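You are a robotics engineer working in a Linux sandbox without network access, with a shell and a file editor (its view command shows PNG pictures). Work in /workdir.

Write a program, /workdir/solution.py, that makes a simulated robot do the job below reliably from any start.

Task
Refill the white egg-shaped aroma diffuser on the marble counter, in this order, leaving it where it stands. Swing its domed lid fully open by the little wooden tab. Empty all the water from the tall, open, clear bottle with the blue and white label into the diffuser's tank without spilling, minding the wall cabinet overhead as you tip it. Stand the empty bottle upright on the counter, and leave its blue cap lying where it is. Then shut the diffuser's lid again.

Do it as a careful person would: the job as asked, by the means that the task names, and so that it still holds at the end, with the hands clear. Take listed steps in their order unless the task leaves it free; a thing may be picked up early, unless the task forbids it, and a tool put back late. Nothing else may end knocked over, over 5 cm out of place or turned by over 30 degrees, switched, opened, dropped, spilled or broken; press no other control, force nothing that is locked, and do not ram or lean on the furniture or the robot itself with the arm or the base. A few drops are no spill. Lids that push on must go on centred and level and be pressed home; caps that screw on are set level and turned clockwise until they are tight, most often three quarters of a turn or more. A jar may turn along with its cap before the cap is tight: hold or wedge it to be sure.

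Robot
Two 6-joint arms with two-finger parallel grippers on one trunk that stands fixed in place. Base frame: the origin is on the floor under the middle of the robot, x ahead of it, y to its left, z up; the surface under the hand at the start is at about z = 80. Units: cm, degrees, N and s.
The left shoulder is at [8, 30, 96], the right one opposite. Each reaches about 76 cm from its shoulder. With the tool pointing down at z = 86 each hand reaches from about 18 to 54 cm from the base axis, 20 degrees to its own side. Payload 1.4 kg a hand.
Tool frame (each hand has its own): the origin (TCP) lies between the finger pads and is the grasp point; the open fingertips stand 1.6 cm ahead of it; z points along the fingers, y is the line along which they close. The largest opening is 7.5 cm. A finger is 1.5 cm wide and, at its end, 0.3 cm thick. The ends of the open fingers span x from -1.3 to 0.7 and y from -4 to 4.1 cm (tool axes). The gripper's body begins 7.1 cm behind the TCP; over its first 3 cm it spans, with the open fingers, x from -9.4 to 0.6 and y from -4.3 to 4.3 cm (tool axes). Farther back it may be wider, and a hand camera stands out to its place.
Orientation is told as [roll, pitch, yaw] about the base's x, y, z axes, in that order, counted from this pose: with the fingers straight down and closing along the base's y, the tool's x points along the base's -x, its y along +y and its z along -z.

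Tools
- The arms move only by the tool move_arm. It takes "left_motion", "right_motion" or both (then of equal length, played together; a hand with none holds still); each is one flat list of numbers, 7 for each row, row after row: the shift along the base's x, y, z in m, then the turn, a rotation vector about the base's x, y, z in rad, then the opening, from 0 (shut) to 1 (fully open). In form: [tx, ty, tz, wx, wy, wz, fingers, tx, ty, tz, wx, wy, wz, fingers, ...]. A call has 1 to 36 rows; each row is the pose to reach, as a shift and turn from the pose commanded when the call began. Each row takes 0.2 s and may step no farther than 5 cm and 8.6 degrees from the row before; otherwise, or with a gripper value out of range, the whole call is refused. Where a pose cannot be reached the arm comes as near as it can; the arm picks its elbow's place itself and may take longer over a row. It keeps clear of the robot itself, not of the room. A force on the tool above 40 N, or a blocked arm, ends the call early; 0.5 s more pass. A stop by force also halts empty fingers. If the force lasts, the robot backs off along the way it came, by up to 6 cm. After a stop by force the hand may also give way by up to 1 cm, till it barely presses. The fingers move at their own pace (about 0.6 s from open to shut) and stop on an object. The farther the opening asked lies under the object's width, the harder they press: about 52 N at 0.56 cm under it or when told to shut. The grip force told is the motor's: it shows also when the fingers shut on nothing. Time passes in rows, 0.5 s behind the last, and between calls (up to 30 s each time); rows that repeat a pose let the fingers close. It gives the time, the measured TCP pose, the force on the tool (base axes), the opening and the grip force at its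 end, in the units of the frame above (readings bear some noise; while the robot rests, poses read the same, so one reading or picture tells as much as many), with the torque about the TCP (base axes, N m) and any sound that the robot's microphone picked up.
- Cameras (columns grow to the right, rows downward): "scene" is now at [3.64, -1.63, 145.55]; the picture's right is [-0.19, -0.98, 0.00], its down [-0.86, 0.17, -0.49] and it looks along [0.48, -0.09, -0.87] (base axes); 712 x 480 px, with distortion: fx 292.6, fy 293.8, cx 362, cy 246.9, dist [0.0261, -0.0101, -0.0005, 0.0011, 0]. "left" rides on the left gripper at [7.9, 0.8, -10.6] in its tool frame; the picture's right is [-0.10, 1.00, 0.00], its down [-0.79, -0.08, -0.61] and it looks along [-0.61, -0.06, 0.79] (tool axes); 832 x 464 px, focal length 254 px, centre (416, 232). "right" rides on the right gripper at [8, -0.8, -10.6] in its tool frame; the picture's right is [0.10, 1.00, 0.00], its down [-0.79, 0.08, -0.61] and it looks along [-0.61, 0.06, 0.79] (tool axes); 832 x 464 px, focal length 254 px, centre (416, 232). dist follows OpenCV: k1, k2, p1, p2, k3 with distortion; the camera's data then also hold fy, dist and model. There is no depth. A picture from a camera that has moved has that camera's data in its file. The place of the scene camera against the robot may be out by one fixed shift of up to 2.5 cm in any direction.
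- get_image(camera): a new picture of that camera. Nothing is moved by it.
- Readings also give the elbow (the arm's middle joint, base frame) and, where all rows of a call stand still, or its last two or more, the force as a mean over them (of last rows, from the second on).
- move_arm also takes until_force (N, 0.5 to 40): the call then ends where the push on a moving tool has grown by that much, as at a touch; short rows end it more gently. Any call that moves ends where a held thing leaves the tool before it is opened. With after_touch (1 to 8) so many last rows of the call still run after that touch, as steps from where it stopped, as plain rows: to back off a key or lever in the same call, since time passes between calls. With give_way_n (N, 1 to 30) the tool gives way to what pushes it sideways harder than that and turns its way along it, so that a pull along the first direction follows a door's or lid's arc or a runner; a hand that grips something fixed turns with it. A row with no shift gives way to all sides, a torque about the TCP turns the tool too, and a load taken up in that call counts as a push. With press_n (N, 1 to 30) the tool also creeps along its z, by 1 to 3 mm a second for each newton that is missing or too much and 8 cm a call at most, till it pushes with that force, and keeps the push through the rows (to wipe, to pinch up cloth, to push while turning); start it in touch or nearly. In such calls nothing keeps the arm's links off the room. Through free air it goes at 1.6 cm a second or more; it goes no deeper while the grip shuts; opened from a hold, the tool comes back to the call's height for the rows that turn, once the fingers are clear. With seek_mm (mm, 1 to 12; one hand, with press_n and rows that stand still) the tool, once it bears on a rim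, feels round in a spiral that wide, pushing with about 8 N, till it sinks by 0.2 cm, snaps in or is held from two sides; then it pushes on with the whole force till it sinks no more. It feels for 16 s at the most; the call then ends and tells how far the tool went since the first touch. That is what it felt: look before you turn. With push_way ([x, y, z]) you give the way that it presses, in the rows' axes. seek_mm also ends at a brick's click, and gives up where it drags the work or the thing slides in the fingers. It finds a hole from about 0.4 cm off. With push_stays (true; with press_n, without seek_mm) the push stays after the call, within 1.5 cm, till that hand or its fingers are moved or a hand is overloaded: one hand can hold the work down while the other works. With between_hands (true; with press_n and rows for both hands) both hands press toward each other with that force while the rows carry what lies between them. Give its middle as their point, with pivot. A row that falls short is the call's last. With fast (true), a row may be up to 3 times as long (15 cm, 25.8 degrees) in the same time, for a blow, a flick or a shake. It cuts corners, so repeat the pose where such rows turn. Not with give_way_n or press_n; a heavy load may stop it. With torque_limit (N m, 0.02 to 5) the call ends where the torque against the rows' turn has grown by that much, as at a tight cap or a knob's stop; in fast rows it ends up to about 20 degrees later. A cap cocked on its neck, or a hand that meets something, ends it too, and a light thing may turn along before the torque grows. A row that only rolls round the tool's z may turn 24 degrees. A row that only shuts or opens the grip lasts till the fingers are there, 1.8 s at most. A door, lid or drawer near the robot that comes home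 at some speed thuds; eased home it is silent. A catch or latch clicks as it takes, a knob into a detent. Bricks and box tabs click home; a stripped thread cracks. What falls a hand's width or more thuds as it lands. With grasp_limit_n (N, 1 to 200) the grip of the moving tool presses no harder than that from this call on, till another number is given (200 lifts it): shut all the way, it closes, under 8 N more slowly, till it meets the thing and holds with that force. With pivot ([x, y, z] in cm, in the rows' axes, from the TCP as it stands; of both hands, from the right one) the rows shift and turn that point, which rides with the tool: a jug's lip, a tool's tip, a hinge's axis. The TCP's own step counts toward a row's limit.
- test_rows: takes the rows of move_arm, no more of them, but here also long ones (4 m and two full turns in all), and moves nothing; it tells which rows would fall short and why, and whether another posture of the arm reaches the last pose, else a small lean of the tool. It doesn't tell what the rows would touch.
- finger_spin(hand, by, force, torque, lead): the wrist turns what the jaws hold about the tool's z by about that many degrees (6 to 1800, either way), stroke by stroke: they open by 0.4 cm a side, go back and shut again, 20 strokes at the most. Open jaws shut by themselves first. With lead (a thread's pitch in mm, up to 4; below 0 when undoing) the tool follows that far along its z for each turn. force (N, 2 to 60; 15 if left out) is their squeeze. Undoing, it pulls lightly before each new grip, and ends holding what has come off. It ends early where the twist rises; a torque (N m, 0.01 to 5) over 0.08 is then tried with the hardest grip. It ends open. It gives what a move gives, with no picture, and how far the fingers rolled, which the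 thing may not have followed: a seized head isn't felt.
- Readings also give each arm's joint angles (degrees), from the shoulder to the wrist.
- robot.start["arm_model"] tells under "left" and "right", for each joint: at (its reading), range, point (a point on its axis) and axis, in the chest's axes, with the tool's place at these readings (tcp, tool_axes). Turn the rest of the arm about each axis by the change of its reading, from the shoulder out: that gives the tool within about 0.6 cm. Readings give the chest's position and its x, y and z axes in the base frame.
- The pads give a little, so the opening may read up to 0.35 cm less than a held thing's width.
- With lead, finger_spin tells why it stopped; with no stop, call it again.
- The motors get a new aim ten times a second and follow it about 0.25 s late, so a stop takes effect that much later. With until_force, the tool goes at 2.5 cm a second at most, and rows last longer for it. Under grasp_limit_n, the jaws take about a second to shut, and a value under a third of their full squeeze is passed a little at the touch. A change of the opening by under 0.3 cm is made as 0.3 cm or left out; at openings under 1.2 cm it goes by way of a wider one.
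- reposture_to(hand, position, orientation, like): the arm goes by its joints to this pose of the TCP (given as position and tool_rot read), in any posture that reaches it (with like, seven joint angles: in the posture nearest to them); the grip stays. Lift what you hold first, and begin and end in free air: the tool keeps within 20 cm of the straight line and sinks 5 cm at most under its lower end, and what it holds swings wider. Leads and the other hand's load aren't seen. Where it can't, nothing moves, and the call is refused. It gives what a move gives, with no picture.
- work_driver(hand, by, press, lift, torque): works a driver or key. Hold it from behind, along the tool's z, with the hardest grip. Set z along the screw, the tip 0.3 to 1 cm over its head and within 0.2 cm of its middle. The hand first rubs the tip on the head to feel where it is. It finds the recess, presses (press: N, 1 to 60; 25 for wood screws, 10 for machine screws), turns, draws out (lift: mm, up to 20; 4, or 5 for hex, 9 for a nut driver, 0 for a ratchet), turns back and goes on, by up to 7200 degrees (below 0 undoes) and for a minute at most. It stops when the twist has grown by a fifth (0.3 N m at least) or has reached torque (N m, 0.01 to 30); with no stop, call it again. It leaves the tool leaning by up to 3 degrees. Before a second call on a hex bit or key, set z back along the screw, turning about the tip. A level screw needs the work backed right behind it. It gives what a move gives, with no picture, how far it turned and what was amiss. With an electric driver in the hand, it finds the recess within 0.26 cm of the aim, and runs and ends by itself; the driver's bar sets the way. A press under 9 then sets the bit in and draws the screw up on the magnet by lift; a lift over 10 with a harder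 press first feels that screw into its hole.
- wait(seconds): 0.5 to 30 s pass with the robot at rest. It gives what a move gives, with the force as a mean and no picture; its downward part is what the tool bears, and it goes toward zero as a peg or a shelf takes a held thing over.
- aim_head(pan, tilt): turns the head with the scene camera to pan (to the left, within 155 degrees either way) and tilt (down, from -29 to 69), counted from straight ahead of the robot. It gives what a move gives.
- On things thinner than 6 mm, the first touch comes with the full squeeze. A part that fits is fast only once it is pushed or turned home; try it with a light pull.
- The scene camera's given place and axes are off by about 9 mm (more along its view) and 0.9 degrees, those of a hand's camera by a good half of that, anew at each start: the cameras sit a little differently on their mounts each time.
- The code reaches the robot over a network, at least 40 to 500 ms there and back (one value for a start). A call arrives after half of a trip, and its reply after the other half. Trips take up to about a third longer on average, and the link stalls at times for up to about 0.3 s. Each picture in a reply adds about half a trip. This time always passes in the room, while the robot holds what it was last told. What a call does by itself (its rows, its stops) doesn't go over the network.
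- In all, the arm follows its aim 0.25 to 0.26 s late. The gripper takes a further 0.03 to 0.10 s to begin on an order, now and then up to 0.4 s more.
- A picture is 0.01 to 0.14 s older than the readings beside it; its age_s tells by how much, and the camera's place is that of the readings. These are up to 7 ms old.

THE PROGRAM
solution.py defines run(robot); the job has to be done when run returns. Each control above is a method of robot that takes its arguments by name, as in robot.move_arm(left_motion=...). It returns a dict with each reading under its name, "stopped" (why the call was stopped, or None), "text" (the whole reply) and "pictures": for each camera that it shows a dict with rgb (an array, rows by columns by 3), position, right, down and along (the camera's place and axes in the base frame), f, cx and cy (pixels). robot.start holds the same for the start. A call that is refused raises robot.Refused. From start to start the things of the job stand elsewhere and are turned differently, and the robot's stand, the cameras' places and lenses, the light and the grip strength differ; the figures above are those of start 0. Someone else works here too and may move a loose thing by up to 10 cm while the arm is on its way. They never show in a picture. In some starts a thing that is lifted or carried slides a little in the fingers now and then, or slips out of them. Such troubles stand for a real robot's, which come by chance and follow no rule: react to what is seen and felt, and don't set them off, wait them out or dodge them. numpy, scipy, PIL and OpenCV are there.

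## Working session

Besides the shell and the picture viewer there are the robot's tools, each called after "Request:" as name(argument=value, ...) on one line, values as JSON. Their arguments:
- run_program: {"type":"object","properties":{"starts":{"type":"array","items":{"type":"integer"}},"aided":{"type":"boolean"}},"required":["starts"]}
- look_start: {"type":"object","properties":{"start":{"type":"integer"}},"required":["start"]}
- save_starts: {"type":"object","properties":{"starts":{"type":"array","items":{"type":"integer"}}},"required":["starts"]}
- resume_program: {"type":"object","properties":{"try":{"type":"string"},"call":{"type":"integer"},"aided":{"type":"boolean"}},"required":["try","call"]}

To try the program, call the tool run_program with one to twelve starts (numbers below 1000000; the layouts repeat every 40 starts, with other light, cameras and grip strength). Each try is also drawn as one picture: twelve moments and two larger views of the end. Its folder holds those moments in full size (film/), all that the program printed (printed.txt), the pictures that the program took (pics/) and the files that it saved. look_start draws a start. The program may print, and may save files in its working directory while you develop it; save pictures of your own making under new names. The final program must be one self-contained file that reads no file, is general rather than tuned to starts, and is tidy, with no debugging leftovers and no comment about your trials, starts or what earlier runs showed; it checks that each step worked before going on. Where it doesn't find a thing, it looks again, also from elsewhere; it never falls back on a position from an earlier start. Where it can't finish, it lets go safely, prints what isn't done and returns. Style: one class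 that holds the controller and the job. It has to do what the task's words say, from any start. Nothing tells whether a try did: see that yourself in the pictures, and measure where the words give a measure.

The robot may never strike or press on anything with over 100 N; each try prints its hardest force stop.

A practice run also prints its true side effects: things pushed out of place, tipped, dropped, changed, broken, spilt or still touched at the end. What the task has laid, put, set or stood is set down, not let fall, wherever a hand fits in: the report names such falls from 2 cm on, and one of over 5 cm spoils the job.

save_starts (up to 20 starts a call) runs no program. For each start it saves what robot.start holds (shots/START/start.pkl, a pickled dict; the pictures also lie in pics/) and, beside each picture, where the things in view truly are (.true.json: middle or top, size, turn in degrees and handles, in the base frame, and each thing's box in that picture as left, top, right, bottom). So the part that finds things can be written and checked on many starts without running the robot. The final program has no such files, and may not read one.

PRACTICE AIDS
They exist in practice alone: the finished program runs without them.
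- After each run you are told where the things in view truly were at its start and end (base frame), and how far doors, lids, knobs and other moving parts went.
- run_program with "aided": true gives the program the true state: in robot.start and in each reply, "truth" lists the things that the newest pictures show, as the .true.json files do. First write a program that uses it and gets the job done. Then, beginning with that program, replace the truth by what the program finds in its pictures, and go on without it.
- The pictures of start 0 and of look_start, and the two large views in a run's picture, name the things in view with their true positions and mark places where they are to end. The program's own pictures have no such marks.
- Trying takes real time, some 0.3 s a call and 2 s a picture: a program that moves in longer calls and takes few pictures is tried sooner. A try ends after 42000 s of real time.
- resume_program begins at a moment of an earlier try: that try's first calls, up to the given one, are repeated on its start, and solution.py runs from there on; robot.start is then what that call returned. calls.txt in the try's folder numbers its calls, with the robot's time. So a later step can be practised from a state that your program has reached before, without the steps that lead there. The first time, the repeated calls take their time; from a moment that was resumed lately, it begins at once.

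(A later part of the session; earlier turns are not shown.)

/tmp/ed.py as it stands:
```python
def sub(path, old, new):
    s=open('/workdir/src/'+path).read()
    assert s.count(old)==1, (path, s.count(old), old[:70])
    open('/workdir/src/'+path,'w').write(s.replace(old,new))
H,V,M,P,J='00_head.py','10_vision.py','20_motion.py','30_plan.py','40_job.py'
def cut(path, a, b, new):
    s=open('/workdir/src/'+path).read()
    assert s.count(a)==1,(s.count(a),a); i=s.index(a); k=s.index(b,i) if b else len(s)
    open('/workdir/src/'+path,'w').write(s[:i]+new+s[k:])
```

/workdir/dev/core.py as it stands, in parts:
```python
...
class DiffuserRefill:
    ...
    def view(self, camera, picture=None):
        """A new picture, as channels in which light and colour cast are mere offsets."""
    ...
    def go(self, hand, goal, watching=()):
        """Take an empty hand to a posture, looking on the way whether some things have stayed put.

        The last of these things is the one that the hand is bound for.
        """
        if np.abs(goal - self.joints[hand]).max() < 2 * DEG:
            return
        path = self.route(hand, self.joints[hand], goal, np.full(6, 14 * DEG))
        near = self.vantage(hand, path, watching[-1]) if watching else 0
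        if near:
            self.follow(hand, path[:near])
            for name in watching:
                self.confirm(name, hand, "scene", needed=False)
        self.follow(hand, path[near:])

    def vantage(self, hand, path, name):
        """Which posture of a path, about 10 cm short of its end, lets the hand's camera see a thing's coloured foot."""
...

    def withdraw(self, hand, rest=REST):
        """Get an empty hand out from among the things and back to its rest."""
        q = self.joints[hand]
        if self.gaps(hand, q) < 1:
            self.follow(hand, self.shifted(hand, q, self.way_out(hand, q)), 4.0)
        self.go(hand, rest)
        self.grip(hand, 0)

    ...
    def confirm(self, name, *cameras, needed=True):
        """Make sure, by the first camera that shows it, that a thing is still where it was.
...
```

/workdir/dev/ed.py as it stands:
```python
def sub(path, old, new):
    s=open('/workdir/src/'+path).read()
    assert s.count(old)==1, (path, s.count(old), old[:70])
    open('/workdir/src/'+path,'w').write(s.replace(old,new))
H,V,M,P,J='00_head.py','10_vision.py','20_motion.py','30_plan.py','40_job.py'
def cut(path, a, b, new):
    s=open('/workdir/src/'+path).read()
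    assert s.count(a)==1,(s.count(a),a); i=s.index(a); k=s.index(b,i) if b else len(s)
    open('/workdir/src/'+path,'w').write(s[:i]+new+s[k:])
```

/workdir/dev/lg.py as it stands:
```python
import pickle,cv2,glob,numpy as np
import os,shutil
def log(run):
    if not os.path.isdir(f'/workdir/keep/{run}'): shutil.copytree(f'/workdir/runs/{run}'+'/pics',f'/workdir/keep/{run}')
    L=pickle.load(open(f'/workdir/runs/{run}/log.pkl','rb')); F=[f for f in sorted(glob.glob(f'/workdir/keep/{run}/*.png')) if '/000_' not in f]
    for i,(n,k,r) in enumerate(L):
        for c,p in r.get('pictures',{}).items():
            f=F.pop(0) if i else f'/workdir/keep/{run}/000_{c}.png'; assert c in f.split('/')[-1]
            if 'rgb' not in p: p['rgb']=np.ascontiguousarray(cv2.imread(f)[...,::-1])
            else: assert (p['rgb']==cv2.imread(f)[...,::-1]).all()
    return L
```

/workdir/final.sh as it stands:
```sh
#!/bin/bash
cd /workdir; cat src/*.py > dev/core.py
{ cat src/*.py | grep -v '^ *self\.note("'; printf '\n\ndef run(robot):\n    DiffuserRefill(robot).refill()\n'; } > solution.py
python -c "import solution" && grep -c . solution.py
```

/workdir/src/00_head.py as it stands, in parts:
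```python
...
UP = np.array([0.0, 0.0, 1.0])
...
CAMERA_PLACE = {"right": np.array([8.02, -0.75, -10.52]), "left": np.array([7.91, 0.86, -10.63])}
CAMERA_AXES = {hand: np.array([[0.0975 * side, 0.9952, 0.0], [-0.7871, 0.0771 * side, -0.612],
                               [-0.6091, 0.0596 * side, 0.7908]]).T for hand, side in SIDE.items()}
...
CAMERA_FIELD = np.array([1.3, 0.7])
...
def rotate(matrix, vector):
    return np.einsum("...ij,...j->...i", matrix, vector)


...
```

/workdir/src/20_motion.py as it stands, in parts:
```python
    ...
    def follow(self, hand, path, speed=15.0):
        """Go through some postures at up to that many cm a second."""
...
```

```bash
cd /workdir/dev && export OMP_NUM_THREADS=1 && python - <<'E'
from ed import *
cut(J,"        near = self.vantage(","    def withdraw(",'''        *legs, last = np.split(path, self.halts(hand, path, watching[-1]) if watching else [])
        for leg in legs:
            self.follow(hand, leg)
            for name in watching:
                self.confirm(name, hand, "scene", needed=False)
        self.follow(hand, last)

    def halts(self, hand, path, name):
        """Where to stop for a look: 10 cm short of a path's end, and before a thing's foot leaves the hand's view."""
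        arm = self.arm(hand, path)
        foot = rotate(np.swapaxes(arm.axes, 1, 2), getattr(self, name)()[0] + 3 * UP - arm.tcp)
        sight = (foot - CAMERA_PLACE[hand]) @ CAMERA_AXES[hand]
        seen = (np.abs(sight[:, :2]) < sight[:, 2:] * CAMERA_FIELD).all(1)
        near = np.argmax(np.linalg.norm(arm.tcp - arm.tcp[-1], axis=1) < 10)
        return sorted({np.flatnonzero(seen[:near]).max(initial=-1) + 1, near} - {0})

''')
E
../final.sh; python lint.py; (timeout 560 python k1.py $(seq 0 2 39) > /tmp/a.txt 2>&1 & timeout 560 python k1.py $(seq 1 2 39) > /tmp/b.txt 2>&1; wait; cat /tmp/a.txt /tmp/b.txt | sort -n | sed 's/cnt 0.1.46 stand//; s/.*|//' | awk '{printf "%d:%s; ",NR-1,$0}')
```

```text
1421
unused names {'_'}
unused defs {'__init__', 'run'}
undefined {'trouble'}
attrs never read set()
self attrs undefined set()
long [] classes 1
0: 156s+20s clut -0.5/46 stand  OK ; 1: 163s+23s BOT -0.2/34 open_/close clut -0.3/49 pour  OK ; 2: 162s+22s BOT 0.1/34 open_/close  OK ; 3: 174s+20s  OK ; 4: 162s+18s  OK ; 5: 158s+23s  OK ; 6: 159s+25s  OK ; 7: 161s+21s  OK ; 8: 165s+21s  OK ; 9: 169s+21s  OK ; 10: 167s+18s  OK ; 11: 168s+22s  OK ; 12: 161s+22s  OK ; 13: 172s+21s  OK ; 14: 170s+17s  OK ; 15: 169s+19s  OK ; 16: 162s+21s  OK ; 17: 160s+21s  OK ; 18: 164s+18s  OK ; 19: 165s+28s  OK ; 20: 158s+18s  OK ; 21: 158s+21s  OK ; 22: 166s+18s  OK ; 23: 158s+21s  OK ; 24: 158s+25s clut -0.4/46 pour  OK ; 25: 162s+27s clut -0.1/47 pour  OK ; 26: 157s+20s  OK ; 27: 169s+25s  OK ; 28: 164s+23s  OK ; 29: 161s+24s  OK ; 30: 162s+19s  OK ; 31: 176s+23s  OK ; 32: 160s+22s  OK ; 33: 167s+25s clut 0.0/48 pour  OK ; 34: 160s+18s  OK ; 35: 161s+21s  OK ; 36: 161s+16s  OK ; 37: 168s+22s  OK ; 38: 169s+23s  OK ; 39: 165s+19s clut -0.2/46 stand  OK ; 
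```

```bash
cd /workdir/dev && export OMP_NUM_THREADS=1 && python ds2.py $(cd ../runs; ls -d 038_*) 2>&1 | tail -3
```

```text
(no output)
```

View /workdir/v/a.png

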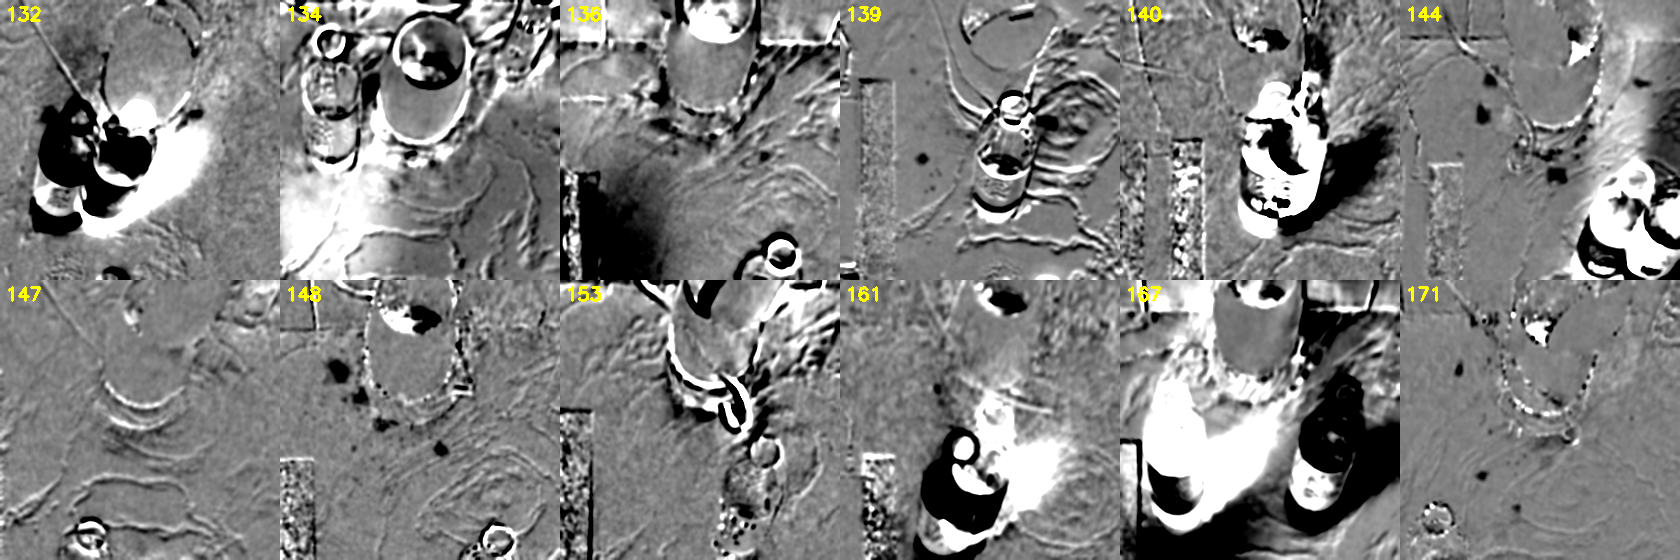

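```bash
cd /workdir && ./final.sh && cp solution.py solution_039.py
```

```text
1421
```

Request:
run_program(starts=[173,175,177,178,182,185,189,192,193,198,205,211])

```text
start 173: the program ran to its end; ended at 338 s after 219 calls; force stops 0; side effects: none; picture: runs/039_start173/film.png
truly, at the start (base frame, cm): aroma diffuser lid middle [72.8, -20.4, 92.0], turned to -0.0 degrees (shut 0.0, open 105.0); distilled water bottle middle [44.2, -17.1, 89.4], turned -141.0 degrees; aroma diffuser middle [72.9, -20.5, 85.5], turned -124.0 degrees; distilled water bottle cap middle [33.0, -20.0, 80.8], turned 90.0 degrees; body lotion bottle middle [50.0, -46.5, 88.7], turned -100.0 degrees; hair dryer middle [58.5, 41.5, 83.4], turned -99.0 degrees; straightener arm middle [45.2, 6.5, 85.1], turned to 9.0 degrees (shut 0.0, open 9.0); pegs drawer middle [47.0, -31.5, 63.9], slid to 0.0 (shut 0.0, open 39.0); heat mat middle [47.0, 6.5, 80.2], turned -90.0 degrees; hair straightener middle [47.3, 6.5, 82.1], turned -90.0 degrees; face cloths drawer middle [47.0, 18.5, 63.9], slid to 0.0 (shut 0.0, open 39.0); make-up brush middle [66.0, -42.7, 88.4], turned 85.0 degrees; make-up brush middle [64.8, -46.7, 87.4], turned -169.0 degrees; hair dryer cord middle [68.2, 37.1, 82.2]; straightener key middle [58.0, 6.5, 84.1], slid to -0.0 (shut 0.0, open 0.3); hair spray can middle [70.0, -33.5, 89.8], turned -95.0 degrees
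truly, at the end (base frame, cm): aroma diffuser lid middle [70.6, -21.1, 92.0], turned to -0.0 degrees (shut 0.0, open 105.0); distilled water bottle middle [44.2, -17.1, 89.4], turned -141.0 degrees; aroma diffuser middle [70.7, -21.1, 85.5], turned -115.0 degrees; distilled water bottle cap middle [33.0, -20.0, 80.8], turned 90.0 degrees; body lotion bottle pump middle [49.2, -46.4, 99.7], slid to -0.0 (shut 0.0, open 1.4); straightener arm middle [45.2, 6.5, 85.1], turned to 9.0 degrees (shut 0.0, open 9.0); body lotion bottle middle [50.0, -46.5, 88.7], turned -100.0 degrees; heat mat middle [47.0, 6.5, 80.2], turned -90.0 degrees; hair straightener middle [47.3, 6.5, 82.1], turned -90.0 degrees; hair dryer middle [58.5, 41.5, 83.4], turned -99.0 degrees; straightener key middle [58.0, 6.5, 84.1], slid to -0.0 (shut 0.0, open 0.3); hair dryer switch middle [60.7, 45.6, 85.1], turned to -0.0 degrees (shut 0.0, open 50.0)
truly, parts that move: aroma diffuser lid turns from 0 (shut) to 105 (open) degrees: -0 at the start, -0 to 105 on the way, -0 at the end; straightener arm turns from 0 (shut) to 9 (open) degrees: 9 at the start, 9 to 9 on the way, 9 at the end; pegs drawer slides from 0 (shut) to 390 (open) mm: 0 at the start, 0 to 0 on the way, 0 at the end; face cloths drawer slides from 0 (shut) to 390 (open) mm: 0 at the start, 0 to 0 on the way, 0 at the end; straightener key slides from 0 (shut) to 3 (open) mm: -0 at the start, -0 to -0 on the way, -0 at the end; body lotion bottle pump slides from 0 (shut) to 14 (open) mm: -0 at the start, -0 to -0 on the way, -0 at the end; hair dryer switch turns from 0 (shut) to 50 (open) degrees: -0 at the start, -0 to -0 on the way, -0 at the end; aroma diffuser key slides from 0 (shut) to 3 (open) mm: -0 at the start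, -0 to -0 on the way, -0 at the end
Setback: the right arm was held back on its way.
The diffuser is refilled and shut, and the bottle stands on the counter.

start 175: the program ran to its end; ended at 240 s after 184 calls; force stops 0; side effects: none; picture: runs/039_start175/film.png
truly, at the start (base frame, cm): aroma diffuser lid middle [68.9, -20.2, 92.0], turned to -0.0 degrees (shut 0.0, open 105.0); distilled water bottle middle [35.0, -7.3, 89.4], turned 178.0 degrees; aroma diffuser middle [68.9, -20.3, 85.5], turned -172.0 degrees; distilled water bottle cap middle [33.0, -20.0, 80.8], turned 90.0 degrees; body lotion bottle middle [50.0, -46.5, 88.7], turned -100.0 degrees; hair dryer middle [58.5, 41.5, 83.4], turned -99.0 degrees; straightener arm middle [45.2, 6.5, 85.1], turned to 9.0 degrees (shut 0.0, open 9.0); pegs drawer middle [47.0, -31.5, 63.9], slid to 0.0 (shut 0.0, open 39.0); heat mat middle [47.0, 6.5, 80.2], turned -90.0 degrees; hair straightener middle [47.3, 6.5, 82.1], turned -90.0 degrees; face cloths drawer middle [47.0, 18.5, 63.9], slid to 0.0 (shut 0.0, open 39.0); make-up brush middle [66.0, -42.7, 88.4], turned 85.0 degrees; make-up brush middle [64.8, -46.7, 87.4], turned -169.0 degrees; hair dryer cord middle [68.2, 37.1, 82.2]; hair spray can middle [70.0, -33.5, 89.8], turned -95.0 degrees; straightener key middle [58.0, 6.5, 84.1], slid to -0.0 (shut 0.0, open 0.3)
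truly, at the end (base frame, cm): aroma diffuser lid middle [69.2, -20.3, 92.0], turned to -0.0 degrees (shut 0.0, open 105.0); distilled water bottle middle [38.2, -10.4, 89.4], turned -150.0 degrees; aroma diffuser middle [69.2, -20.4, 85.5], turned -166.0 degrees; distilled water bottle cap middle [33.0, -20.0, 80.8], turned 90.0 degrees; body lotion bottle pump middle [49.2, -46.4, 99.7], slid to -0.0 (shut 0.0, open 1.4); body lotion bottle middle [50.0, -46.5, 88.7], turned -100.0 degrees; straightener arm middle [45.2, 6.5, 85.1], turned to 9.0 degrees (shut 0.0, open 9.0); hair dryer middle [58.5, 41.5, 83.4], turned -99.0 degrees; heat mat middle [47.0, 6.5, 80.2], turned -90.0 degrees; hair straightener middle [47.3, 6.5, 82.1], turned -90.0 degrees; hair towel middle [35.2, 63.3, 80.3], its own corners [[27.3, 73.6, 80.3], [26.7, 53.9, 80.3], [42.5, 53.2, 80.3], [43.2, 72.8, 80.3]], 100% lying open; hair dryer switch middle [60.7, 45.6, 85.1], turned to -0.0 degrees (shut 0.0, open 50.0); make-up brush middle [66.0, -42.7, 88.4], turned 85.0 degrees; make-up brush middle [64.8, -46.7, 87.4], turned -169.0 degrees; hair spray can cap middle [70.0, -33.5, 100.0], turned -95.0 degrees; pegs drawer middle [47.0, -31.5, 63.9], slid to 0.0 (shut 0.0, open 39.0)
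truly, parts that move: aroma diffuser lid turns from 0 (shut) to 105 (open) degrees: -0 at the start, -0 to 105 on the way, -0 at the end; straightener arm turns from 0 (shut) to 9 (open) degrees: 9 at the start, 9 to 9 on the way, 9 at the end; pegs drawer slides from 0 (shut) to 390 (open) mm: 0 at the start, 0 to 0 on the way, 0 at the end; face cloths drawer slides from 0 (shut) to 390 (open) mm: 0 at the start, 0 to 0 on the way, 0 at the end; straightener key slides from 0 (shut) to 3 (open) mm: -0 at the start, -0 to -0 on the way, -0 at the end; body lotion bottle pump slides from 0 (shut) to 14 (open) mm: -0 at the start, -0 to -0 on the way, -0 at the end; hair dryer switch turns from 0 (shut) to 50 (open) degrees: -0 at the start, -0 to -0 on the way, -0 at the end; aroma diffuser key slides from 0 (shut) to 3 (open) mm: -0 at the start, -0 to -0 on the way, -0 at the end
The diffuser is refilled and shut, and the bottle stands on the counter.

start 177: the program ran to its end; ended at 274 s after 186 calls; force stops 0; side effects: none; picture: runs/039_start177/film.png
truly, at the start (base frame, cm): aroma diffuser lid middle [57.2, -7.8, 92.0], turned to -0.0 degrees (shut 0.0, open 105.0); distilled water bottle middle [41.6, -8.0, 89.4], turned -73.0 degrees; aroma diffuser middle [57.2, -7.7, 85.5], turned 9.0 degrees; straightener arm middle [40.2, 16.5, 85.1], turned to 9.0 degrees (shut 0.0, open 9.0); body lotion bottle middle [45.0, -36.5, 88.7], turned -100.0 degrees; hair straightener middle [42.3, 16.5, 82.1], turned -90.0 degrees; heat mat middle [42.0, 16.5, 80.2], turned -90.0 degrees; straightener key middle [53.0, 16.5, 84.1], slid to -0.0 (shut 0.0, open 0.3); distilled water bottle cap middle [28.0, -10.0, 80.8], turned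 90.0 degrees; face cloths drawer middle [42.0, 28.5, 63.9], slid to 0.0 (shut 0.0, open 39.0); hair dryer middle [53.5, 51.5, 83.4], turned -99.0 degrees; pegs drawer middle [42.0, -21.5, 63.9], slid to 0.0 (shut 0.0, open 39.0); hair dryer cord middle [63.2, 47.1, 82.2]; aroma diffuser cord middle [63.1, 11.5, 86.3]; make-up brush middle [61.0, -32.7, 88.4], turned 85.0 degrees; hair straightener cord middle [67.2, 18.5, 86.8]
truly, at the end (base frame, cm): aroma diffuser lid middle [57.4, -7.9, 92.0], turned to -0.0 degrees (shut 0.0, open 105.0); distilled water bottle middle [42.1, -20.1, 89.4], turned -83.0 degrees; aroma diffuser middle [57.4, -7.8, 85.5], turned 11.0 degrees; body lotion bottle pump middle [44.2, -36.4, 99.7], slid to -0.0 (shut 0.0, open 1.4); body lotion bottle middle [45.0, -36.5, 88.7], turned -100.0 degrees; straightener arm middle [40.2, 16.5, 85.1], turned to 9.0 degrees (shut 0.0, open 9.0); distilled water bottle cap middle [28.0, -10.0, 80.8], turned 90.0 degrees; hair straightener middle [42.3, 16.5, 82.1], turned -90.0 degrees; heat mat middle [42.0, 16.5, 80.2], turned -90.0 degrees; make-up brush middle [59.8, -36.7, 87.4], turned -169.0 degrees; make-up brush middle [61.0, -32.7, 88.4], turned 85.0 degrees; straightener key middle [53.0, 16.5, 84.1], slid to -0.0 (shut 0.0, open 0.3); hair dryer middle [53.5, 51.5, 83.4], turned -99.0 degrees; hair spray can cap middle [65.0, -23.5, 100.0], turned -95.0 degrees; brush pot middle [61.0, -35.5, 84.8], turned 90.0 degrees; make-up brush middle [62.4, -36.1, 87.4], turned -35.0 degrees
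truly, parts that move: aroma diffuser lid turns from 0 (shut) to 105 (open) degrees: -0 at the start, -0 to 105 on the way, -0 at the end; straightener arm turns from 0 (shut) to 9 (open) degrees: 9 at the start, 9 to 9 on the way, 9 at the end; straightener key slides from 0 (shut) to 3 (open) mm: -0 at the start, -0 to -0 on the way, -0 at the end; face cloths drawer slides from 0 (shut) to 390 (open) mm: 0 at the start, 0 to 0 on the way, 0 at the end; pegs drawer slides from 0 (shut) to 390 (open) mm: 0 at the start, 0 to 0 on the way, 0 at the end; hair dryer switch turns from 0 (shut) to 50 (open) degrees: -0 at the start, -0 to -0 on the way, -0 at the end; body lotion bottle pump slides from 0 (shut) to 14 (open) mm: -0 at the start, -0 to -0 on the way, -0 at the end; aroma diffuser key slides from 0 (shut) to 3 (open) mm: -0 at the start, -0 to -0 on the way, -0 at the end
The diffuser is refilled and shut, and the bottle stands on the counter.

start 178: the program ran to its end; ended at 272 s after 191 calls; force stops 0; side effects: none; picture: runs/039_start178/film.png
truly, at the start (base frame, cm): aroma diffuser lid middle [71.8, -6.1, 92.0], turned to -0.0 degrees (shut 0.0, open 105.0); distilled water bottle middle [36.2, -10.8, 89.4], turned -12.0 degrees; aroma diffuser middle [71.8, -6.0, 85.5], turned 2.0 degrees; distilled water bottle cap middle [33.0, -20.0, 80.8], turned 90.0 degrees; body lotion bottle middle [50.0, -46.5, 88.7], turned -100.0 degrees; hair dryer middle [58.5, 41.5, 83.4], turned -99.0 degrees; straightener arm middle [45.2, 6.5, 85.1], turned to 9.0 degrees (shut 0.0, open 9.0); pegs drawer middle [47.0, -31.5, 63.9], slid to 0.0 (shut 0.0, open 39.0); heat mat middle [47.0, 6.5, 80.2], turned -90.0 degrees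; hair straightener middle [47.3, 6.5, 82.1], turned -90.0 degrees; face cloths drawer middle [47.0, 18.5, 63.9], slid to 0.0 (shut 0.0, open 39.0); make-up brush middle [64.8, -46.7, 87.4], turned -169.0 degrees; hair dryer cord middle [68.2, 37.1, 82.2]; straightener key middle [58.0, 6.5, 84.1], slid to -0.0 (shut 0.0, open 0.3); hair spray can middle [70.0, -33.5, 89.8], turned -95.0 degrees; brush pot middle [66.0, -45.5, 84.8], turned 90.0 degrees
truly, at the end (base frame, cm): aroma diffuser lid middle [71.8, -6.1, 92.0], turned to -0.0 degrees (shut 0.0, open 105.0); distilled water bottle middle [36.8, -14.0, 89.4], turned 83.0 degrees; aroma diffuser middle [71.8, -6.0, 85.5], turned 2.0 degrees; dressing counter top [34.0, 68.5, 80.0], turned -90.0 degrees; distilled water bottle cap middle [33.0, -20.0, 80.8], turned 90.0 degrees; body lotion bottle pump middle [49.2, -46.4, 99.7], slid to -0.0 (shut 0.0, open 1.4); body lotion bottle middle [50.0, -46.5, 88.7], turned -100.0 degrees; straightener arm middle [45.2, 6.5, 85.1], turned to 9.0 degrees (shut 0.0, open 9.0); hair dryer middle [58.5, 41.5, 83.4], turned -99.0 degrees; heat mat middle [47.0, 6.5, 80.2], turned -90.0 degrees; hair straightener middle [47.3, 6.5, 82.1], turned -90.0 degrees; hair towel middle [35.2, 63.3, 80.3], its own corners [[27.3, 73.6, 80.3], [26.7, 53.9, 80.3], [42.5, 53.2, 80.3], [43.2, 72.8, 80.3]], 100% lying open; hair dryer switch middle [60.7, 45.6, 85.1], turned to -0.0 degrees (shut 0.0, open 50.0); make-up brush middle [66.0, -42.7, 88.4], turned 85.0 degrees; make-up brush middle [64.8, -46.7, 87.4], turned -169.0 degrees; hair spray can cap middle [70.0, -33.5, 100.0], turned -95.0 degrees
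truly, parts that move: aroma diffuser lid turns from 0 (shut) to 105 (open) degrees: -0 at the start, -0 to 105 on the way, -0 at the end; straightener arm turns from 0 (shut) to 9 (open) degrees: 9 at the start, 9 to 9 on the way, 9 at the end; pegs drawer slides from 0 (shut) to 390 (open) mm: 0 at the start, 0 to 0 on the way, 0 at the end; face cloths drawer slides from 0 (shut) to 390 (open) mm: 0 at the start, 0 to 0 on the way, 0 at the end; straightener key slides from 0 (shut) to 3 (open) mm: -0 at the start, -0 to -0 on the way, -0 at the end; body lotion bottle pump slides from 0 (shut) to 14 (open) mm: -0 at the start, -0 to -0 on the way, -0 at the end; hair dryer switch turns from 0 (shut) to 50 (open) degrees: -0 at the start, -0 to -0 on the way, -0 at the end; aroma diffuser key slides from 0 (shut) to 3 (open) mm: -0 at the start, -0 to -0 on the way, -0 at the end
The diffuser is refilled and shut, and the bottle stands on the counter.

start 182: the program ran to its end; ended at 279 s after 191 calls; force stops 0; side effects: none; picture: runs/039_start182/film.png
truly, at the start (base frame, cm): aroma diffuser lid middle [64.9, -13.1, 92.0], turned to -0.0 degrees (shut 0.0, open 105.0); distilled water bottle middle [38.0, -12.4, 89.4], turned -95.0 degrees; aroma diffuser middle [65.0, -13.1, 85.5], turned -105.0 degrees; distilled water bottle cap middle [33.0, -20.0, 80.8], turned 90.0 degrees; body lotion bottle middle [50.0, -46.5, 88.7], turned -100.0 degrees; hair dryer middle [58.5, 41.5, 83.4], turned -99.0 degrees; straightener arm middle [45.2, 6.5, 85.1], turned to 9.0 degrees (shut 0.0, open 9.0); pegs drawer middle [47.0, -31.5, 63.9], slid to 0.0 (shut 0.0, open 39.0); heat mat middle [47.0, 6.5, 80.2], turned -90.0 degrees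; hair straightener middle [47.3, 6.5, 82.1], turned -90.0 degrees; aroma diffuser key middle [58.8, -11.5, 82.0], slid to -0.0 (shut 0.0, open 0.3); face cloths drawer middle [47.0, 18.5, 63.9], slid to 0.0 (shut 0.0, open 39.0); make-up brush middle [66.0, -42.7, 88.4], turned 85.0 degrees; make-up brush middle [64.8, -46.7, 87.4], turned -169.0 degrees; hair dryer cord middle [68.2, 37.1, 82.2]; straightener key middle [58.0, 6.5, 84.1], slid to -0.0 (shut 0.0, open 0.3)
truly, at the end (base frame, cm): aroma diffuser lid middle [65.0, -13.0, 92.0], turned to -0.0 degrees (shut 0.0, open 105.0); distilled water bottle middle [38.4, -12.4, 89.4], turned -94.0 degrees; aroma diffuser middle [65.1, -13.0, 85.5], turned -105.0 degrees; dressing counter top [34.0, 68.5, 80.0], turned -90.0 degrees; distilled water bottle cap middle [33.0, -20.0, 80.8], turned 90.0 degrees; body lotion bottle pump middle [49.2, -46.4, 99.7], slid to -0.0 (shut 0.0, open 1.4); body lotion bottle middle [50.0, -46.5, 88.7], turned -100.0 degrees; straightener arm middle [45.2, 6.5, 85.1], turned to 9.0 degrees (shut 0.0, open 9.0); hair dryer middle [58.5, 41.5, 83.4], turned -99.0 degrees; heat mat middle [47.0, 6.5, 80.2], turned -90.0 degrees; hair straightener middle [47.3, 6.5, 82.1], turned -90.0 degrees; hair towel middle [35.2, 63.3, 80.3], its own corners [[27.3, 73.6, 80.3], [26.7, 53.9, 80.3], [42.5, 53.2, 80.3], [43.2, 72.8, 80.3]], 100% lying open; hair dryer switch middle [60.7, 45.6, 85.1], turned to -0.0 degrees (shut 0.0, open 50.0); make-up brush middle [66.0, -42.7, 88.4], turned 85.0 degrees; make-up brush middle [64.8, -46.7, 87.4], turned -169.0 degrees; hair spray can cap middle [70.0, -33.5, 100.0], turned -95.0 degrees
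truly, parts that move: aroma diffuser lid turns from 0 (shut) to 105 (open) degrees: -0 at the start, -0 to 105 on the way, -0 at the end; straightener arm turns from 0 (shut) to 9 (open) degrees: 9 at the start, 9 to 9 on the way, 9 at the end; pegs drawer slides from 0 (shut) to 390 (open) mm: 0 at the start, 0 to 0 on the way, 0 at the end; aroma diffuser key slides from 0 (shut) to 3 (open) mm: -0 at the start, -0 to -0 on the way, -0 at the end; face cloths drawer slides from 0 (shut) to 390 (open) mm: 0 at the start, 0 to 0 on the way, 0 at the end; straightener key slides from 0 (shut) to 3 (open) mm: -0 at the start, -0 to -0 on the way, -0 at the end; body lotion bottle pump slides from 0 (shut) to 14 (open) mm: -0 at the start, -0 to -0 on the way, -0 at the end; hair dryer switch turns from 0 (shut) to 50 (open) degrees: -0 at the start, -0 to -0 on the way, -0 at the end
The diffuser is refilled and shut, and the bottle stands on the counter.

start 185: the program ran to its end; ended at 256 s after 184 calls; force stops 0; side effects: none; picture: runs/039_start185/film.png
truly, at the start (base frame, cm): aroma diffuser lid middle [62.2, -15.2, 92.0], turned to -0.0 degrees (shut 0.0, open 105.0); distilled water bottle middle [43.6, -14.4, 89.4], turned -162.0 degrees; aroma diffuser middle [62.1, -15.1, 85.5], turned 31.0 degrees; body lotion bottle middle [45.0, -41.5, 88.7], turned -100.0 degrees; body lotion bottle pump middle [44.2, -41.4, 99.7], slid to -0.0 (shut 0.0, open 1.4); straightener arm middle [40.2, 11.5, 85.1], turned to 9.0 degrees (shut 0.0, open 9.0); hair straightener middle [42.3, 11.5, 82.1], turned -90.0 degrees; distilled water bottle cap middle [28.0, -15.0, 80.8], turned 90.0 degrees; heat mat middle [42.0, 11.5, 80.2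], turned -90.0 degrees; hair dryer middle [53.5, 46.5, 83.4], turned -99.0 degrees; make-up brush middle [59.8, -41.7, 87.4], turned -169.0 degrees; straightener key middle [53.0, 11.5, 84.1], slid to -0.0 (shut 0.0, open 0.3); brush pot middle [61.0, -40.5, 84.8], turned 90.0 degrees; pegs drawer middle [42.0, -26.5, 63.9], slid to 0.0 (shut 0.0, open 39.0); hair spray can middle [65.0, -28.5, 89.8], turned -95.0 degrees; face cloths drawer middle [42.0, 23.5, 63.9], slid to 0.0 (shut 0.0, open 39.0)
truly, at the end (base frame, cm): aroma diffuser lid middle [62.2, -15.2, 92.0], turned to -0.0 degrees (shut 0.0, open 105.0); distilled water bottle middle [34.9, -17.2, 89.4], turned -146.0 degrees; aroma diffuser middle [62.1, -15.1, 85.5], turned 31.0 degrees; body lotion bottle pump middle [44.2, -41.4, 99.7], slid to -0.0 (shut 0.0, open 1.4); body lotion bottle middle [45.0, -41.5, 88.7], turned -100.0 degrees; distilled water bottle cap middle [28.0, -15.0, 80.8], turned 90.0 degrees; straightener arm middle [40.2, 11.5, 85.1], turned to 9.0 degrees (shut 0.0, open 9.0); hair straightener middle [42.3, 11.5, 82.1], turned -90.0 degrees; heat mat middle [42.0, 11.5, 80.2], turned -90.0 degrees; hair dryer middle [53.5, 46.5, 83.4], turned -99.0 degrees; make-up brush middle [59.8, -41.7, 87.4], turned -169.0 degrees; make-up brush middle [61.0, -37.7, 88.4], turned 85.0 degrees; straightener key middle [53.0, 11.5, 84.1], slid to -0.0 (shut 0.0, open 0.3); hair spray can cap middle [65.0, -28.5, 100.0], turned -95.0 degrees; hair dryer switch middle [55.7, 50.6, 85.1], turned to -0.0 degrees (shut 0.0, open 50.0); brush pot middle [61.0, -40.5, 84.8], turned 90.0 degrees
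truly, parts that move: aroma diffuser lid turns from 0 (shut) to 105 (open) degrees: -0 at the start, -0 to 105 on the way, -0 at the end; body lotion bottle pump slides from 0 (shut) to 14 (open) mm: -0 at the start, -0 to -0 on the way, -0 at the end; straightener arm turns from 0 (shut) to 9 (open) degrees: 9 at the start, 9 to 9 on the way, 9 at the end; straightener key slides from 0 (shut) to 3 (open) mm: -0 at the start, -0 to -0 on the way, -0 at the end; pegs drawer slides from 0 (shut) to 390 (open) mm: 0 at the start, 0 to 0 on the way, 0 at the end; face cloths drawer slides from 0 (shut) to 390 (open) mm: 0 at the start, 0 to 0 on the way, 0 at the end; hair dryer switch turns from 0 (shut) to 50 (open) degrees: -0 at the start, -0 to -0 on the way, -0 at the end; aroma diffuser key slides from 0 (shut) to 3 (open) mm: -0 at the start, -0 to -0 on the way, -0 at the end
The diffuser is refilled and shut, and the bottle stands on the counter.

start 189: the program ran to its end; ended at 289 s after 188 calls; force stops 0; side effects: none; picture: runs/039_start189/film.png
truly, at the start (base frame, cm): aroma diffuser lid middle [67.0, -7.5, 92.0], turned to -0.0 degrees (shut 0.0, open 105.0); distilled water bottle middle [43.1, -15.6, 89.4], turned 112.0 degrees; aroma diffuser middle [67.0, -7.4, 85.5], turned 8.0 degrees; body lotion bottle middle [45.0, -41.5, 88.7], turned -100.0 degrees; body lotion bottle pump middle [44.2, -41.4, 99.7], slid to -0.0 (shut 0.0, open 1.4); straightener arm middle [40.2, 11.5, 85.1], turned to 9.0 degrees (shut 0.0, open 9.0); distilled water bottle cap middle [28.0, -15.0, 80.8], turned 90.0 degrees; hair straightener middle [42.3, 11.5, 82.1], turned -90.0 degrees; heat mat middle [42.0, 11.5, 80.2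], turned -90.0 degrees; hair dryer middle [53.5, 46.5, 83.4], turned -99.0 degrees; make-up brush middle [61.0, -37.7, 88.4], turned 85.0 degrees; make-up brush middle [59.8, -41.7, 87.4], turned -169.0 degrees; straightener key middle [53.0, 11.5, 84.1], slid to -0.0 (shut 0.0, open 0.3); brush pot middle [61.0, -40.5, 84.8], turned 90.0 degrees; pegs drawer middle [42.0, -26.5, 63.9], slid to 0.0 (shut 0.0, open 39.0); hair spray can middle [65.0, -28.5, 89.8], turned -95.0 degrees
truly, at the end (base frame, cm): aroma diffuser lid middle [67.2, -7.3, 92.0], turned to -0.0 degrees (shut 0.0, open 105.0); distilled water bottle middle [43.5, -15.8, 89.4], turned 109.0 degrees; aroma diffuser middle [67.1, -7.2, 85.5], turned 8.0 degrees; body lotion bottle pump middle [44.2, -41.4, 99.7], slid to -0.0 (shut 0.0, open 1.4); body lotion bottle middle [45.0, -41.5, 88.7], turned -100.0 degrees; distilled water bottle cap middle [28.0, -15.0, 80.8], turned 90.0 degrees; straightener arm middle [40.2, 11.5, 85.1], turned to 9.0 degrees (shut 0.0, open 9.0); hair straightener middle [42.3, 11.5, 82.1], turned -90.0 degrees; heat mat middle [42.0, 11.5, 80.2], turned -90.0 degrees; hair dryer middle [53.5, 46.5, 83.4], turned -99.0 degrees; make-up brush middle [59.8, -41.7, 87.4], turned -169.0 degrees; make-up brush middle [61.0, -37.7, 88.4], turned 85.0 degrees; hair spray can cap middle [65.0, -28.5, 100.0], turned -95.0 degrees; straightener key middle [53.0, 11.5, 84.1], slid to -0.0 (shut 0.0, open 0.3); hair dryer switch middle [55.7, 50.6, 85.1], turned to -0.0 degrees (shut 0.0, open 50.0); brush pot middle [61.0, -40.5, 84.8], turned 90.0 degrees
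truly, parts that move: aroma diffuser lid turns from 0 (shut) to 105 (open) degrees: -0 at the start, -0 to 105 on the way, -0 at the end; body lotion bottle pump slides from 0 (shut) to 14 (open) mm: -0 at the start, -0 to -0 on the way, -0 at the end; straightener arm turns from 0 (shut) to 9 (open) degrees: 9 at the start, 9 to 9 on the way, 9 at the end; straightener key slides from 0 (shut) to 3 (open) mm: -0 at the start, -0 to -0 on the way, -0 at the end; pegs drawer slides from 0 (shut) to 390 (open) mm: 0 at the start, 0 to 0 on the way, 0 at the end; face cloths drawer slides from 0 (shut) to 390 (open) mm: 0 at the start, 0 to 0 on the way, 0 at the end; hair dryer switch turns from 0 (shut) to 50 (open) degrees: -0 at the start, -0 to -0 on the way, -0 at the end; aroma diffuser key slides from 0 (shut) to 3 (open) mm: -0 at the start, -0 to -0 on the way, -0 at the end
The diffuser is refilled and shut, and the bottle stands on the counter.

start 192: the program ran to its end; ended at 287 s after 196 calls; force stops 0; side effects: none; picture: runs/039_start192/film.png
truly, at the start (base frame, cm): aroma diffuser lid middle [59.5, -15.6, 92.0], turned to -0.0 degrees (shut 0.0, open 105.0); distilled water bottle middle [34.0, -7.8, 89.4], turned -29.0 degrees; aroma diffuser middle [59.6, -15.6, 85.5], turned -90.0 degrees; distilled water bottle cap middle [33.0, -20.0, 80.8], turned 90.0 degrees; body lotion bottle middle [50.0, -46.5, 88.7], turned -100.0 degrees; hair dryer middle [58.5, 41.5, 83.4], turned -99.0 degrees; aroma diffuser key middle [53.2, -15.7, 82.0], slid to -0.0 (shut 0.0, open 0.3); straightener arm middle [45.2, 6.5, 85.1], turned to 9.0 degrees (shut 0.0, open 9.0); pegs drawer middle [47.0, -31.5, 63.9], slid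 to 0.0 (shut 0.0, open 39.0); heat mat middle [47.0, 6.5, 80.2], turned -90.0 degrees; hair straightener middle [47.3, 6.5, 82.1], turned -90.0 degrees; face cloths drawer middle [47.0, 18.5, 63.9], slid to 0.0 (shut 0.0, open 39.0); make-up brush middle [64.8, -46.7, 87.4], turned -169.0 degrees; hair dryer cord middle [68.2, 37.1, 82.2]; straightener key middle [58.0, 6.5, 84.1], slid to -0.0 (shut 0.0, open 0.3); hair spray can middle [70.0, -33.5, 89.8], turned -95.0 degrees
truly, at the end (base frame, cm): aroma diffuser lid middle [59.9, -15.3, 92.0], turned to -0.0 degrees (shut 0.0, open 105.0); distilled water bottle middle [34.2, -8.0, 89.4], turned -25.0 degrees; aroma diffuser middle [60.0, -15.3, 85.5], turned -93.0 degrees; dressing counter top [34.0, 68.5, 80.0], turned -90.0 degrees; distilled water bottle cap middle [33.0, -20.0, 80.8], turned 90.0 degrees; body lotion bottle pump middle [49.2, -46.4, 99.7], slid to -0.0 (shut 0.0, open 1.4); body lotion bottle middle [50.0, -46.5, 88.7], turned -100.0 degrees; straightener arm middle [45.2, 6.5, 85.1], turned to 9.0 degrees (shut 0.0, open 9.0); hair dryer middle [58.5, 41.5, 83.4], turned -99.0 degrees; aroma diffuser key middle [53.6, -15.0, 82.0], slid to -0.0 (shut 0.0, open 0.3); heat mat middle [47.0, 6.5, 80.2], turned -90.0 degrees; hair towel middle [35.2, 63.3, 80.3], its own corners [[27.3, 73.6, 80.3], [26.7, 53.9, 80.3], [42.5, 53.2, 80.3], [43.2, 72.8, 80.3]], 100% lying open; hair straightener middle [47.3, 6.5, 82.1], turned -90.0 degrees; hair dryer switch middle [60.7, 45.6, 85.1], turned to -0.0 degrees (shut 0.0, open 50.0); make-up brush middle [66.0, -42.7, 88.4], turned 85.0 degrees; make-up brush middle [64.8, -46.7, 87.4], turned -169.0 degrees
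truly, parts that move: aroma diffuser lid turns from 0 (shut) to 105 (open) degrees: -0 at the start, -0 to 105 on the way, -0 at the end; aroma diffuser key slides from 0 (shut) to 3 (open) mm: -0 at the start, -0 to -0 on the way, -0 at the end; straightener arm turns from 0 (shut) to 9 (open) degrees: 9 at the start, 9 to 9 on the way, 9 at the end; pegs drawer slides from 0 (shut) to 390 (open) mm: 0 at the start, 0 to 0 on the way, 0 at the end; face cloths drawer slides from 0 (shut) to 390 (open) mm: 0 at the start, 0 to 0 on the way, 0 at the end; straightener key slides from 0 (shut) to 3 (open) mm: -0 at the start, -0 to -0 on the way, -0 at the end; body lotion bottle pump slides from 0 (shut) to 14 (open) mm: -0 at the start, -0 to -0 on the way, -0 at the end; hair dryer switch turns from 0 (shut) to 50 (open) degrees: -0 at the start, -0 to -0 on the way, -0 at the end
The diffuser is refilled and shut, and the bottle stands on the counter.

start 193: the program ran to its end; ended at 346 s after 189 calls; force stops 0; side effects: none; picture: runs/039_start193/film.png
truly, at the start (base frame, cm): aroma diffuser lid middle [63.5, -10.2, 92.0], turned to -0.0 degrees (shut 0.0, open 105.0); distilled water bottle middle [39.6, -14.1, 89.4], turned -131.0 degrees; aroma diffuser middle [63.4, -10.2, 85.5], turned 103.0 degrees; body lotion bottle middle [45.0, -41.5, 88.7], turned -100.0 degrees; body lotion bottle pump middle [44.2, -41.4, 99.7], slid to -0.0 (shut 0.0, open 1.4); straightener arm middle [40.2, 11.5, 85.1], turned to 9.0 degrees (shut 0.0, open 9.0); hair straightener middle [42.3, 11.5, 82.1], turned -90.0 degrees; distilled water bottle cap middle [28.0, -15.0, 80.8], turned 90.0 degrees; heat mat middle [42.0, 11.5,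 80.2], turned -90.0 degrees; hair dryer middle [53.5, 46.5, 83.4], turned -99.0 degrees; make-up brush middle [59.8, -41.7, 87.4], turned -169.0 degrees; straightener key middle [53.0, 11.5, 84.1], slid to -0.0 (shut 0.0, open 0.3); brush pot middle [61.0, -40.5, 84.8], turned 90.0 degrees; pegs drawer middle [42.0, -26.5, 63.9], slid to 0.0 (shut 0.0, open 39.0); face cloths drawer middle [42.0, 23.5, 63.9], slid to 0.0 (shut 0.0, open 39.0); hair spray can middle [65.0, -28.5, 89.8], turned -95.0 degrees
truly, at the end (base frame, cm): aroma diffuser lid middle [63.5, -9.9, 92.0], turned to -0.0 degrees (shut 0.0, open 105.0); distilled water bottle middle [39.7, -14.0, 89.4], turned -131.0 degrees; aroma diffuser middle [63.4, -9.9, 85.5], turned 107.0 degrees; body lotion bottle pump middle [44.2, -41.4, 99.7], slid to -0.0 (shut 0.0, open 1.4); body lotion bottle middle [45.0, -41.5, 88.7], turned -100.0 degrees; distilled water bottle cap middle [28.0, -15.0, 80.8], turned 90.0 degrees; straightener arm middle [40.2, 11.5, 85.1], turned to 9.0 degrees (shut 0.0, open 9.0); hair straightener middle [42.3, 11.5, 82.1], turned -90.0 degrees; heat mat middle [42.0, 11.5, 80.2], turned -90.0 degrees; hair dryer middle [53.5, 46.5, 83.4], turned -99.0 degrees; make-up brush middle [59.8, -41.7, 87.4], turned -169.0 degrees; make-up brush middle [61.0, -37.7, 88.4], turned 85.0 degrees; straightener key middle [53.0, 11.5, 84.1], slid to -0.0 (shut 0.0, open 0.3); hair spray can cap middle [65.0, -28.5, 100.0], turned -95.0 degrees; hair dryer switch middle [55.7, 50.6, 85.1], turned to -0.0 degrees (shut 0.0, open 50.0); brush pot middle [61.0, -40.5, 84.8], turned 90.0 degrees
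truly, parts that move: aroma diffuser lid turns from 0 (shut) to 105 (open) degrees: -0 at the start, -0 to 105 on the way, -0 at the end; body lotion bottle pump slides from 0 (shut) to 14 (open) mm: -0 at the start, -0 to -0 on the way, -0 at the end; straightener arm turns from 0 (shut) to 9 (open) degrees: 9 at the start, 9 to 9 on the way, 9 at the end; straightener key slides from 0 (shut) to 3 (open) mm: -0 at the start, -0 to -0 on the way, -0 at the end; pegs drawer slides from 0 (shut) to 390 (open) mm: 0 at the start, 0 to 0 on the way, 0 at the end; face cloths drawer slides from 0 (shut) to 390 (open) mm: 0 at the start, 0 to 0 on the way, 0 at the end; hair dryer switch turns from 0 (shut) to 50 (open) degrees: -0 at the start, -0 to -0 on the way, -0 at the end
The diffuser is refilled and shut, and the bottle stands on the counter.

start 198: the program ran to its end; ended at 268 s after 195 calls; force stops 0; side effects: none; picture: runs/039_start198/film.png
truly, at the start (base frame, cm): aroma diffuser lid middle [59.1, -12.8, 92.2], turned to -0.0 degrees (shut 0.0, open 105.0); distilled water bottle middle [35.9, -12.5, 89.4], turned -153.0 degrees; aroma diffuser middle [59.0, -13.2, 85.7], turned 145.0 degrees; body lotion bottle middle [45.0, -41.5, 88.7], turned -100.0 degrees; body lotion bottle pump middle [44.2, -41.4, 99.7], slid to -0.0 (shut 0.0, open 1.4); straightener arm middle [40.2, 11.5, 85.1], turned to 9.0 degrees (shut 0.0, open 9.0); hair straightener middle [42.3, 11.5, 82.1], turned -90.0 degrees; heat mat middle [42.0, 11.5, 80.2], turned -90.0 degrees; distilled water bottle cap middle [28.0, -15.0, 80.8], turned 90.0 degrees; hair dryer middle [53.5, 46.5, 83.4], turned -99.0 degrees; make-up brush middle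 [59.8, -41.7, 87.4], turned -169.0 degrees; straightener key middle [53.0, 11.5, 84.1], slid to -0.0 (shut 0.0, open 0.3); brush pot middle [61.0, -40.5, 84.8], turned 90.0 degrees; pegs drawer middle [42.0, -26.5, 63.9], slid to 0.0 (shut 0.0, open 39.0); hair spray can middle [65.0, -28.5, 89.8], turned -95.0 degrees; face cloths drawer middle [42.0, 23.5, 63.9], slid to 0.0 (shut 0.0, open 39.0)
truly, at the end (base frame, cm): aroma diffuser lid middle [59.3, -12.8, 92.2], turned to -0.0 degrees (shut 0.0, open 105.0); distilled water bottle middle [33.2, -6.3, 89.4], turned -121.0 degrees; aroma diffuser middle [59.3, -13.2, 85.8], turned 149.0 degrees; body lotion bottle pump middle [44.2, -41.4, 99.7], slid to -0.0 (shut 0.0, open 1.4); body lotion bottle middle [45.0, -41.5, 88.7], turned -100.0 degrees; distilled water bottle cap middle [28.0, -15.0, 80.8], turned 90.0 degrees; straightener arm middle [40.2, 11.5, 85.1], turned to 9.0 degrees (shut 0.0, open 9.0); hair straightener middle [42.3, 11.5, 82.1], turned -90.0 degrees; heat mat middle [42.0, 11.5, 80.2], turned -90.0 degrees; hair dryer middle [53.5, 46.5, 83.4], turned -99.0 degrees; make-up brush middle [59.8, -41.7, 87.4], turned -169.0 degrees; make-up brush middle [61.0, -37.7, 88.4], turned 85.0 degrees; hair spray can cap middle [65.0, -28.5, 100.0], turned -95.0 degrees; straightener key middle [53.0, 11.5, 84.1], slid to -0.0 (shut 0.0, open 0.3); hair dryer switch middle [55.7, 50.6, 85.1], turned to -0.0 degrees (shut 0.0, open 50.0); brush pot middle [61.0, -40.5, 84.8], turned 90.0 degrees
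truly, parts that move: aroma diffuser lid turns from 0 (shut) to 105 (open) degrees: -0 at the start, -0 to 105 on the way, -0 at the end; body lotion bottle pump slides from 0 (shut) to 14 (open) mm: -0 at the start, -0 to -0 on the way, -0 at the end; straightener arm turns from 0 (shut) to 9 (open) degrees: 9 at the start, 9 to 9 on the way, 9 at the end; straightener key slides from 0 (shut) to 3 (open) mm: -0 at the start, -0 to -0 on the way, -0 at the end; pegs drawer slides from 0 (shut) to 390 (open) mm: 0 at the start, 0 to 0 on the way, 0 at the end; face cloths drawer slides from 0 (shut) to 390 (open) mm: 0 at the start, 0 to 0 on the way, 0 at the end; hair dryer switch turns from 0 (shut) to 50 (open) degrees: -0 at the start, -0 to -0 on the way, -0 at the end
The diffuser is refilled and shut, and the bottle stands on the counter.

start 205: the program ran to its end; ended at 235 s after 190 calls; force stops 0; side effects: none; picture: runs/039_start205/film.png
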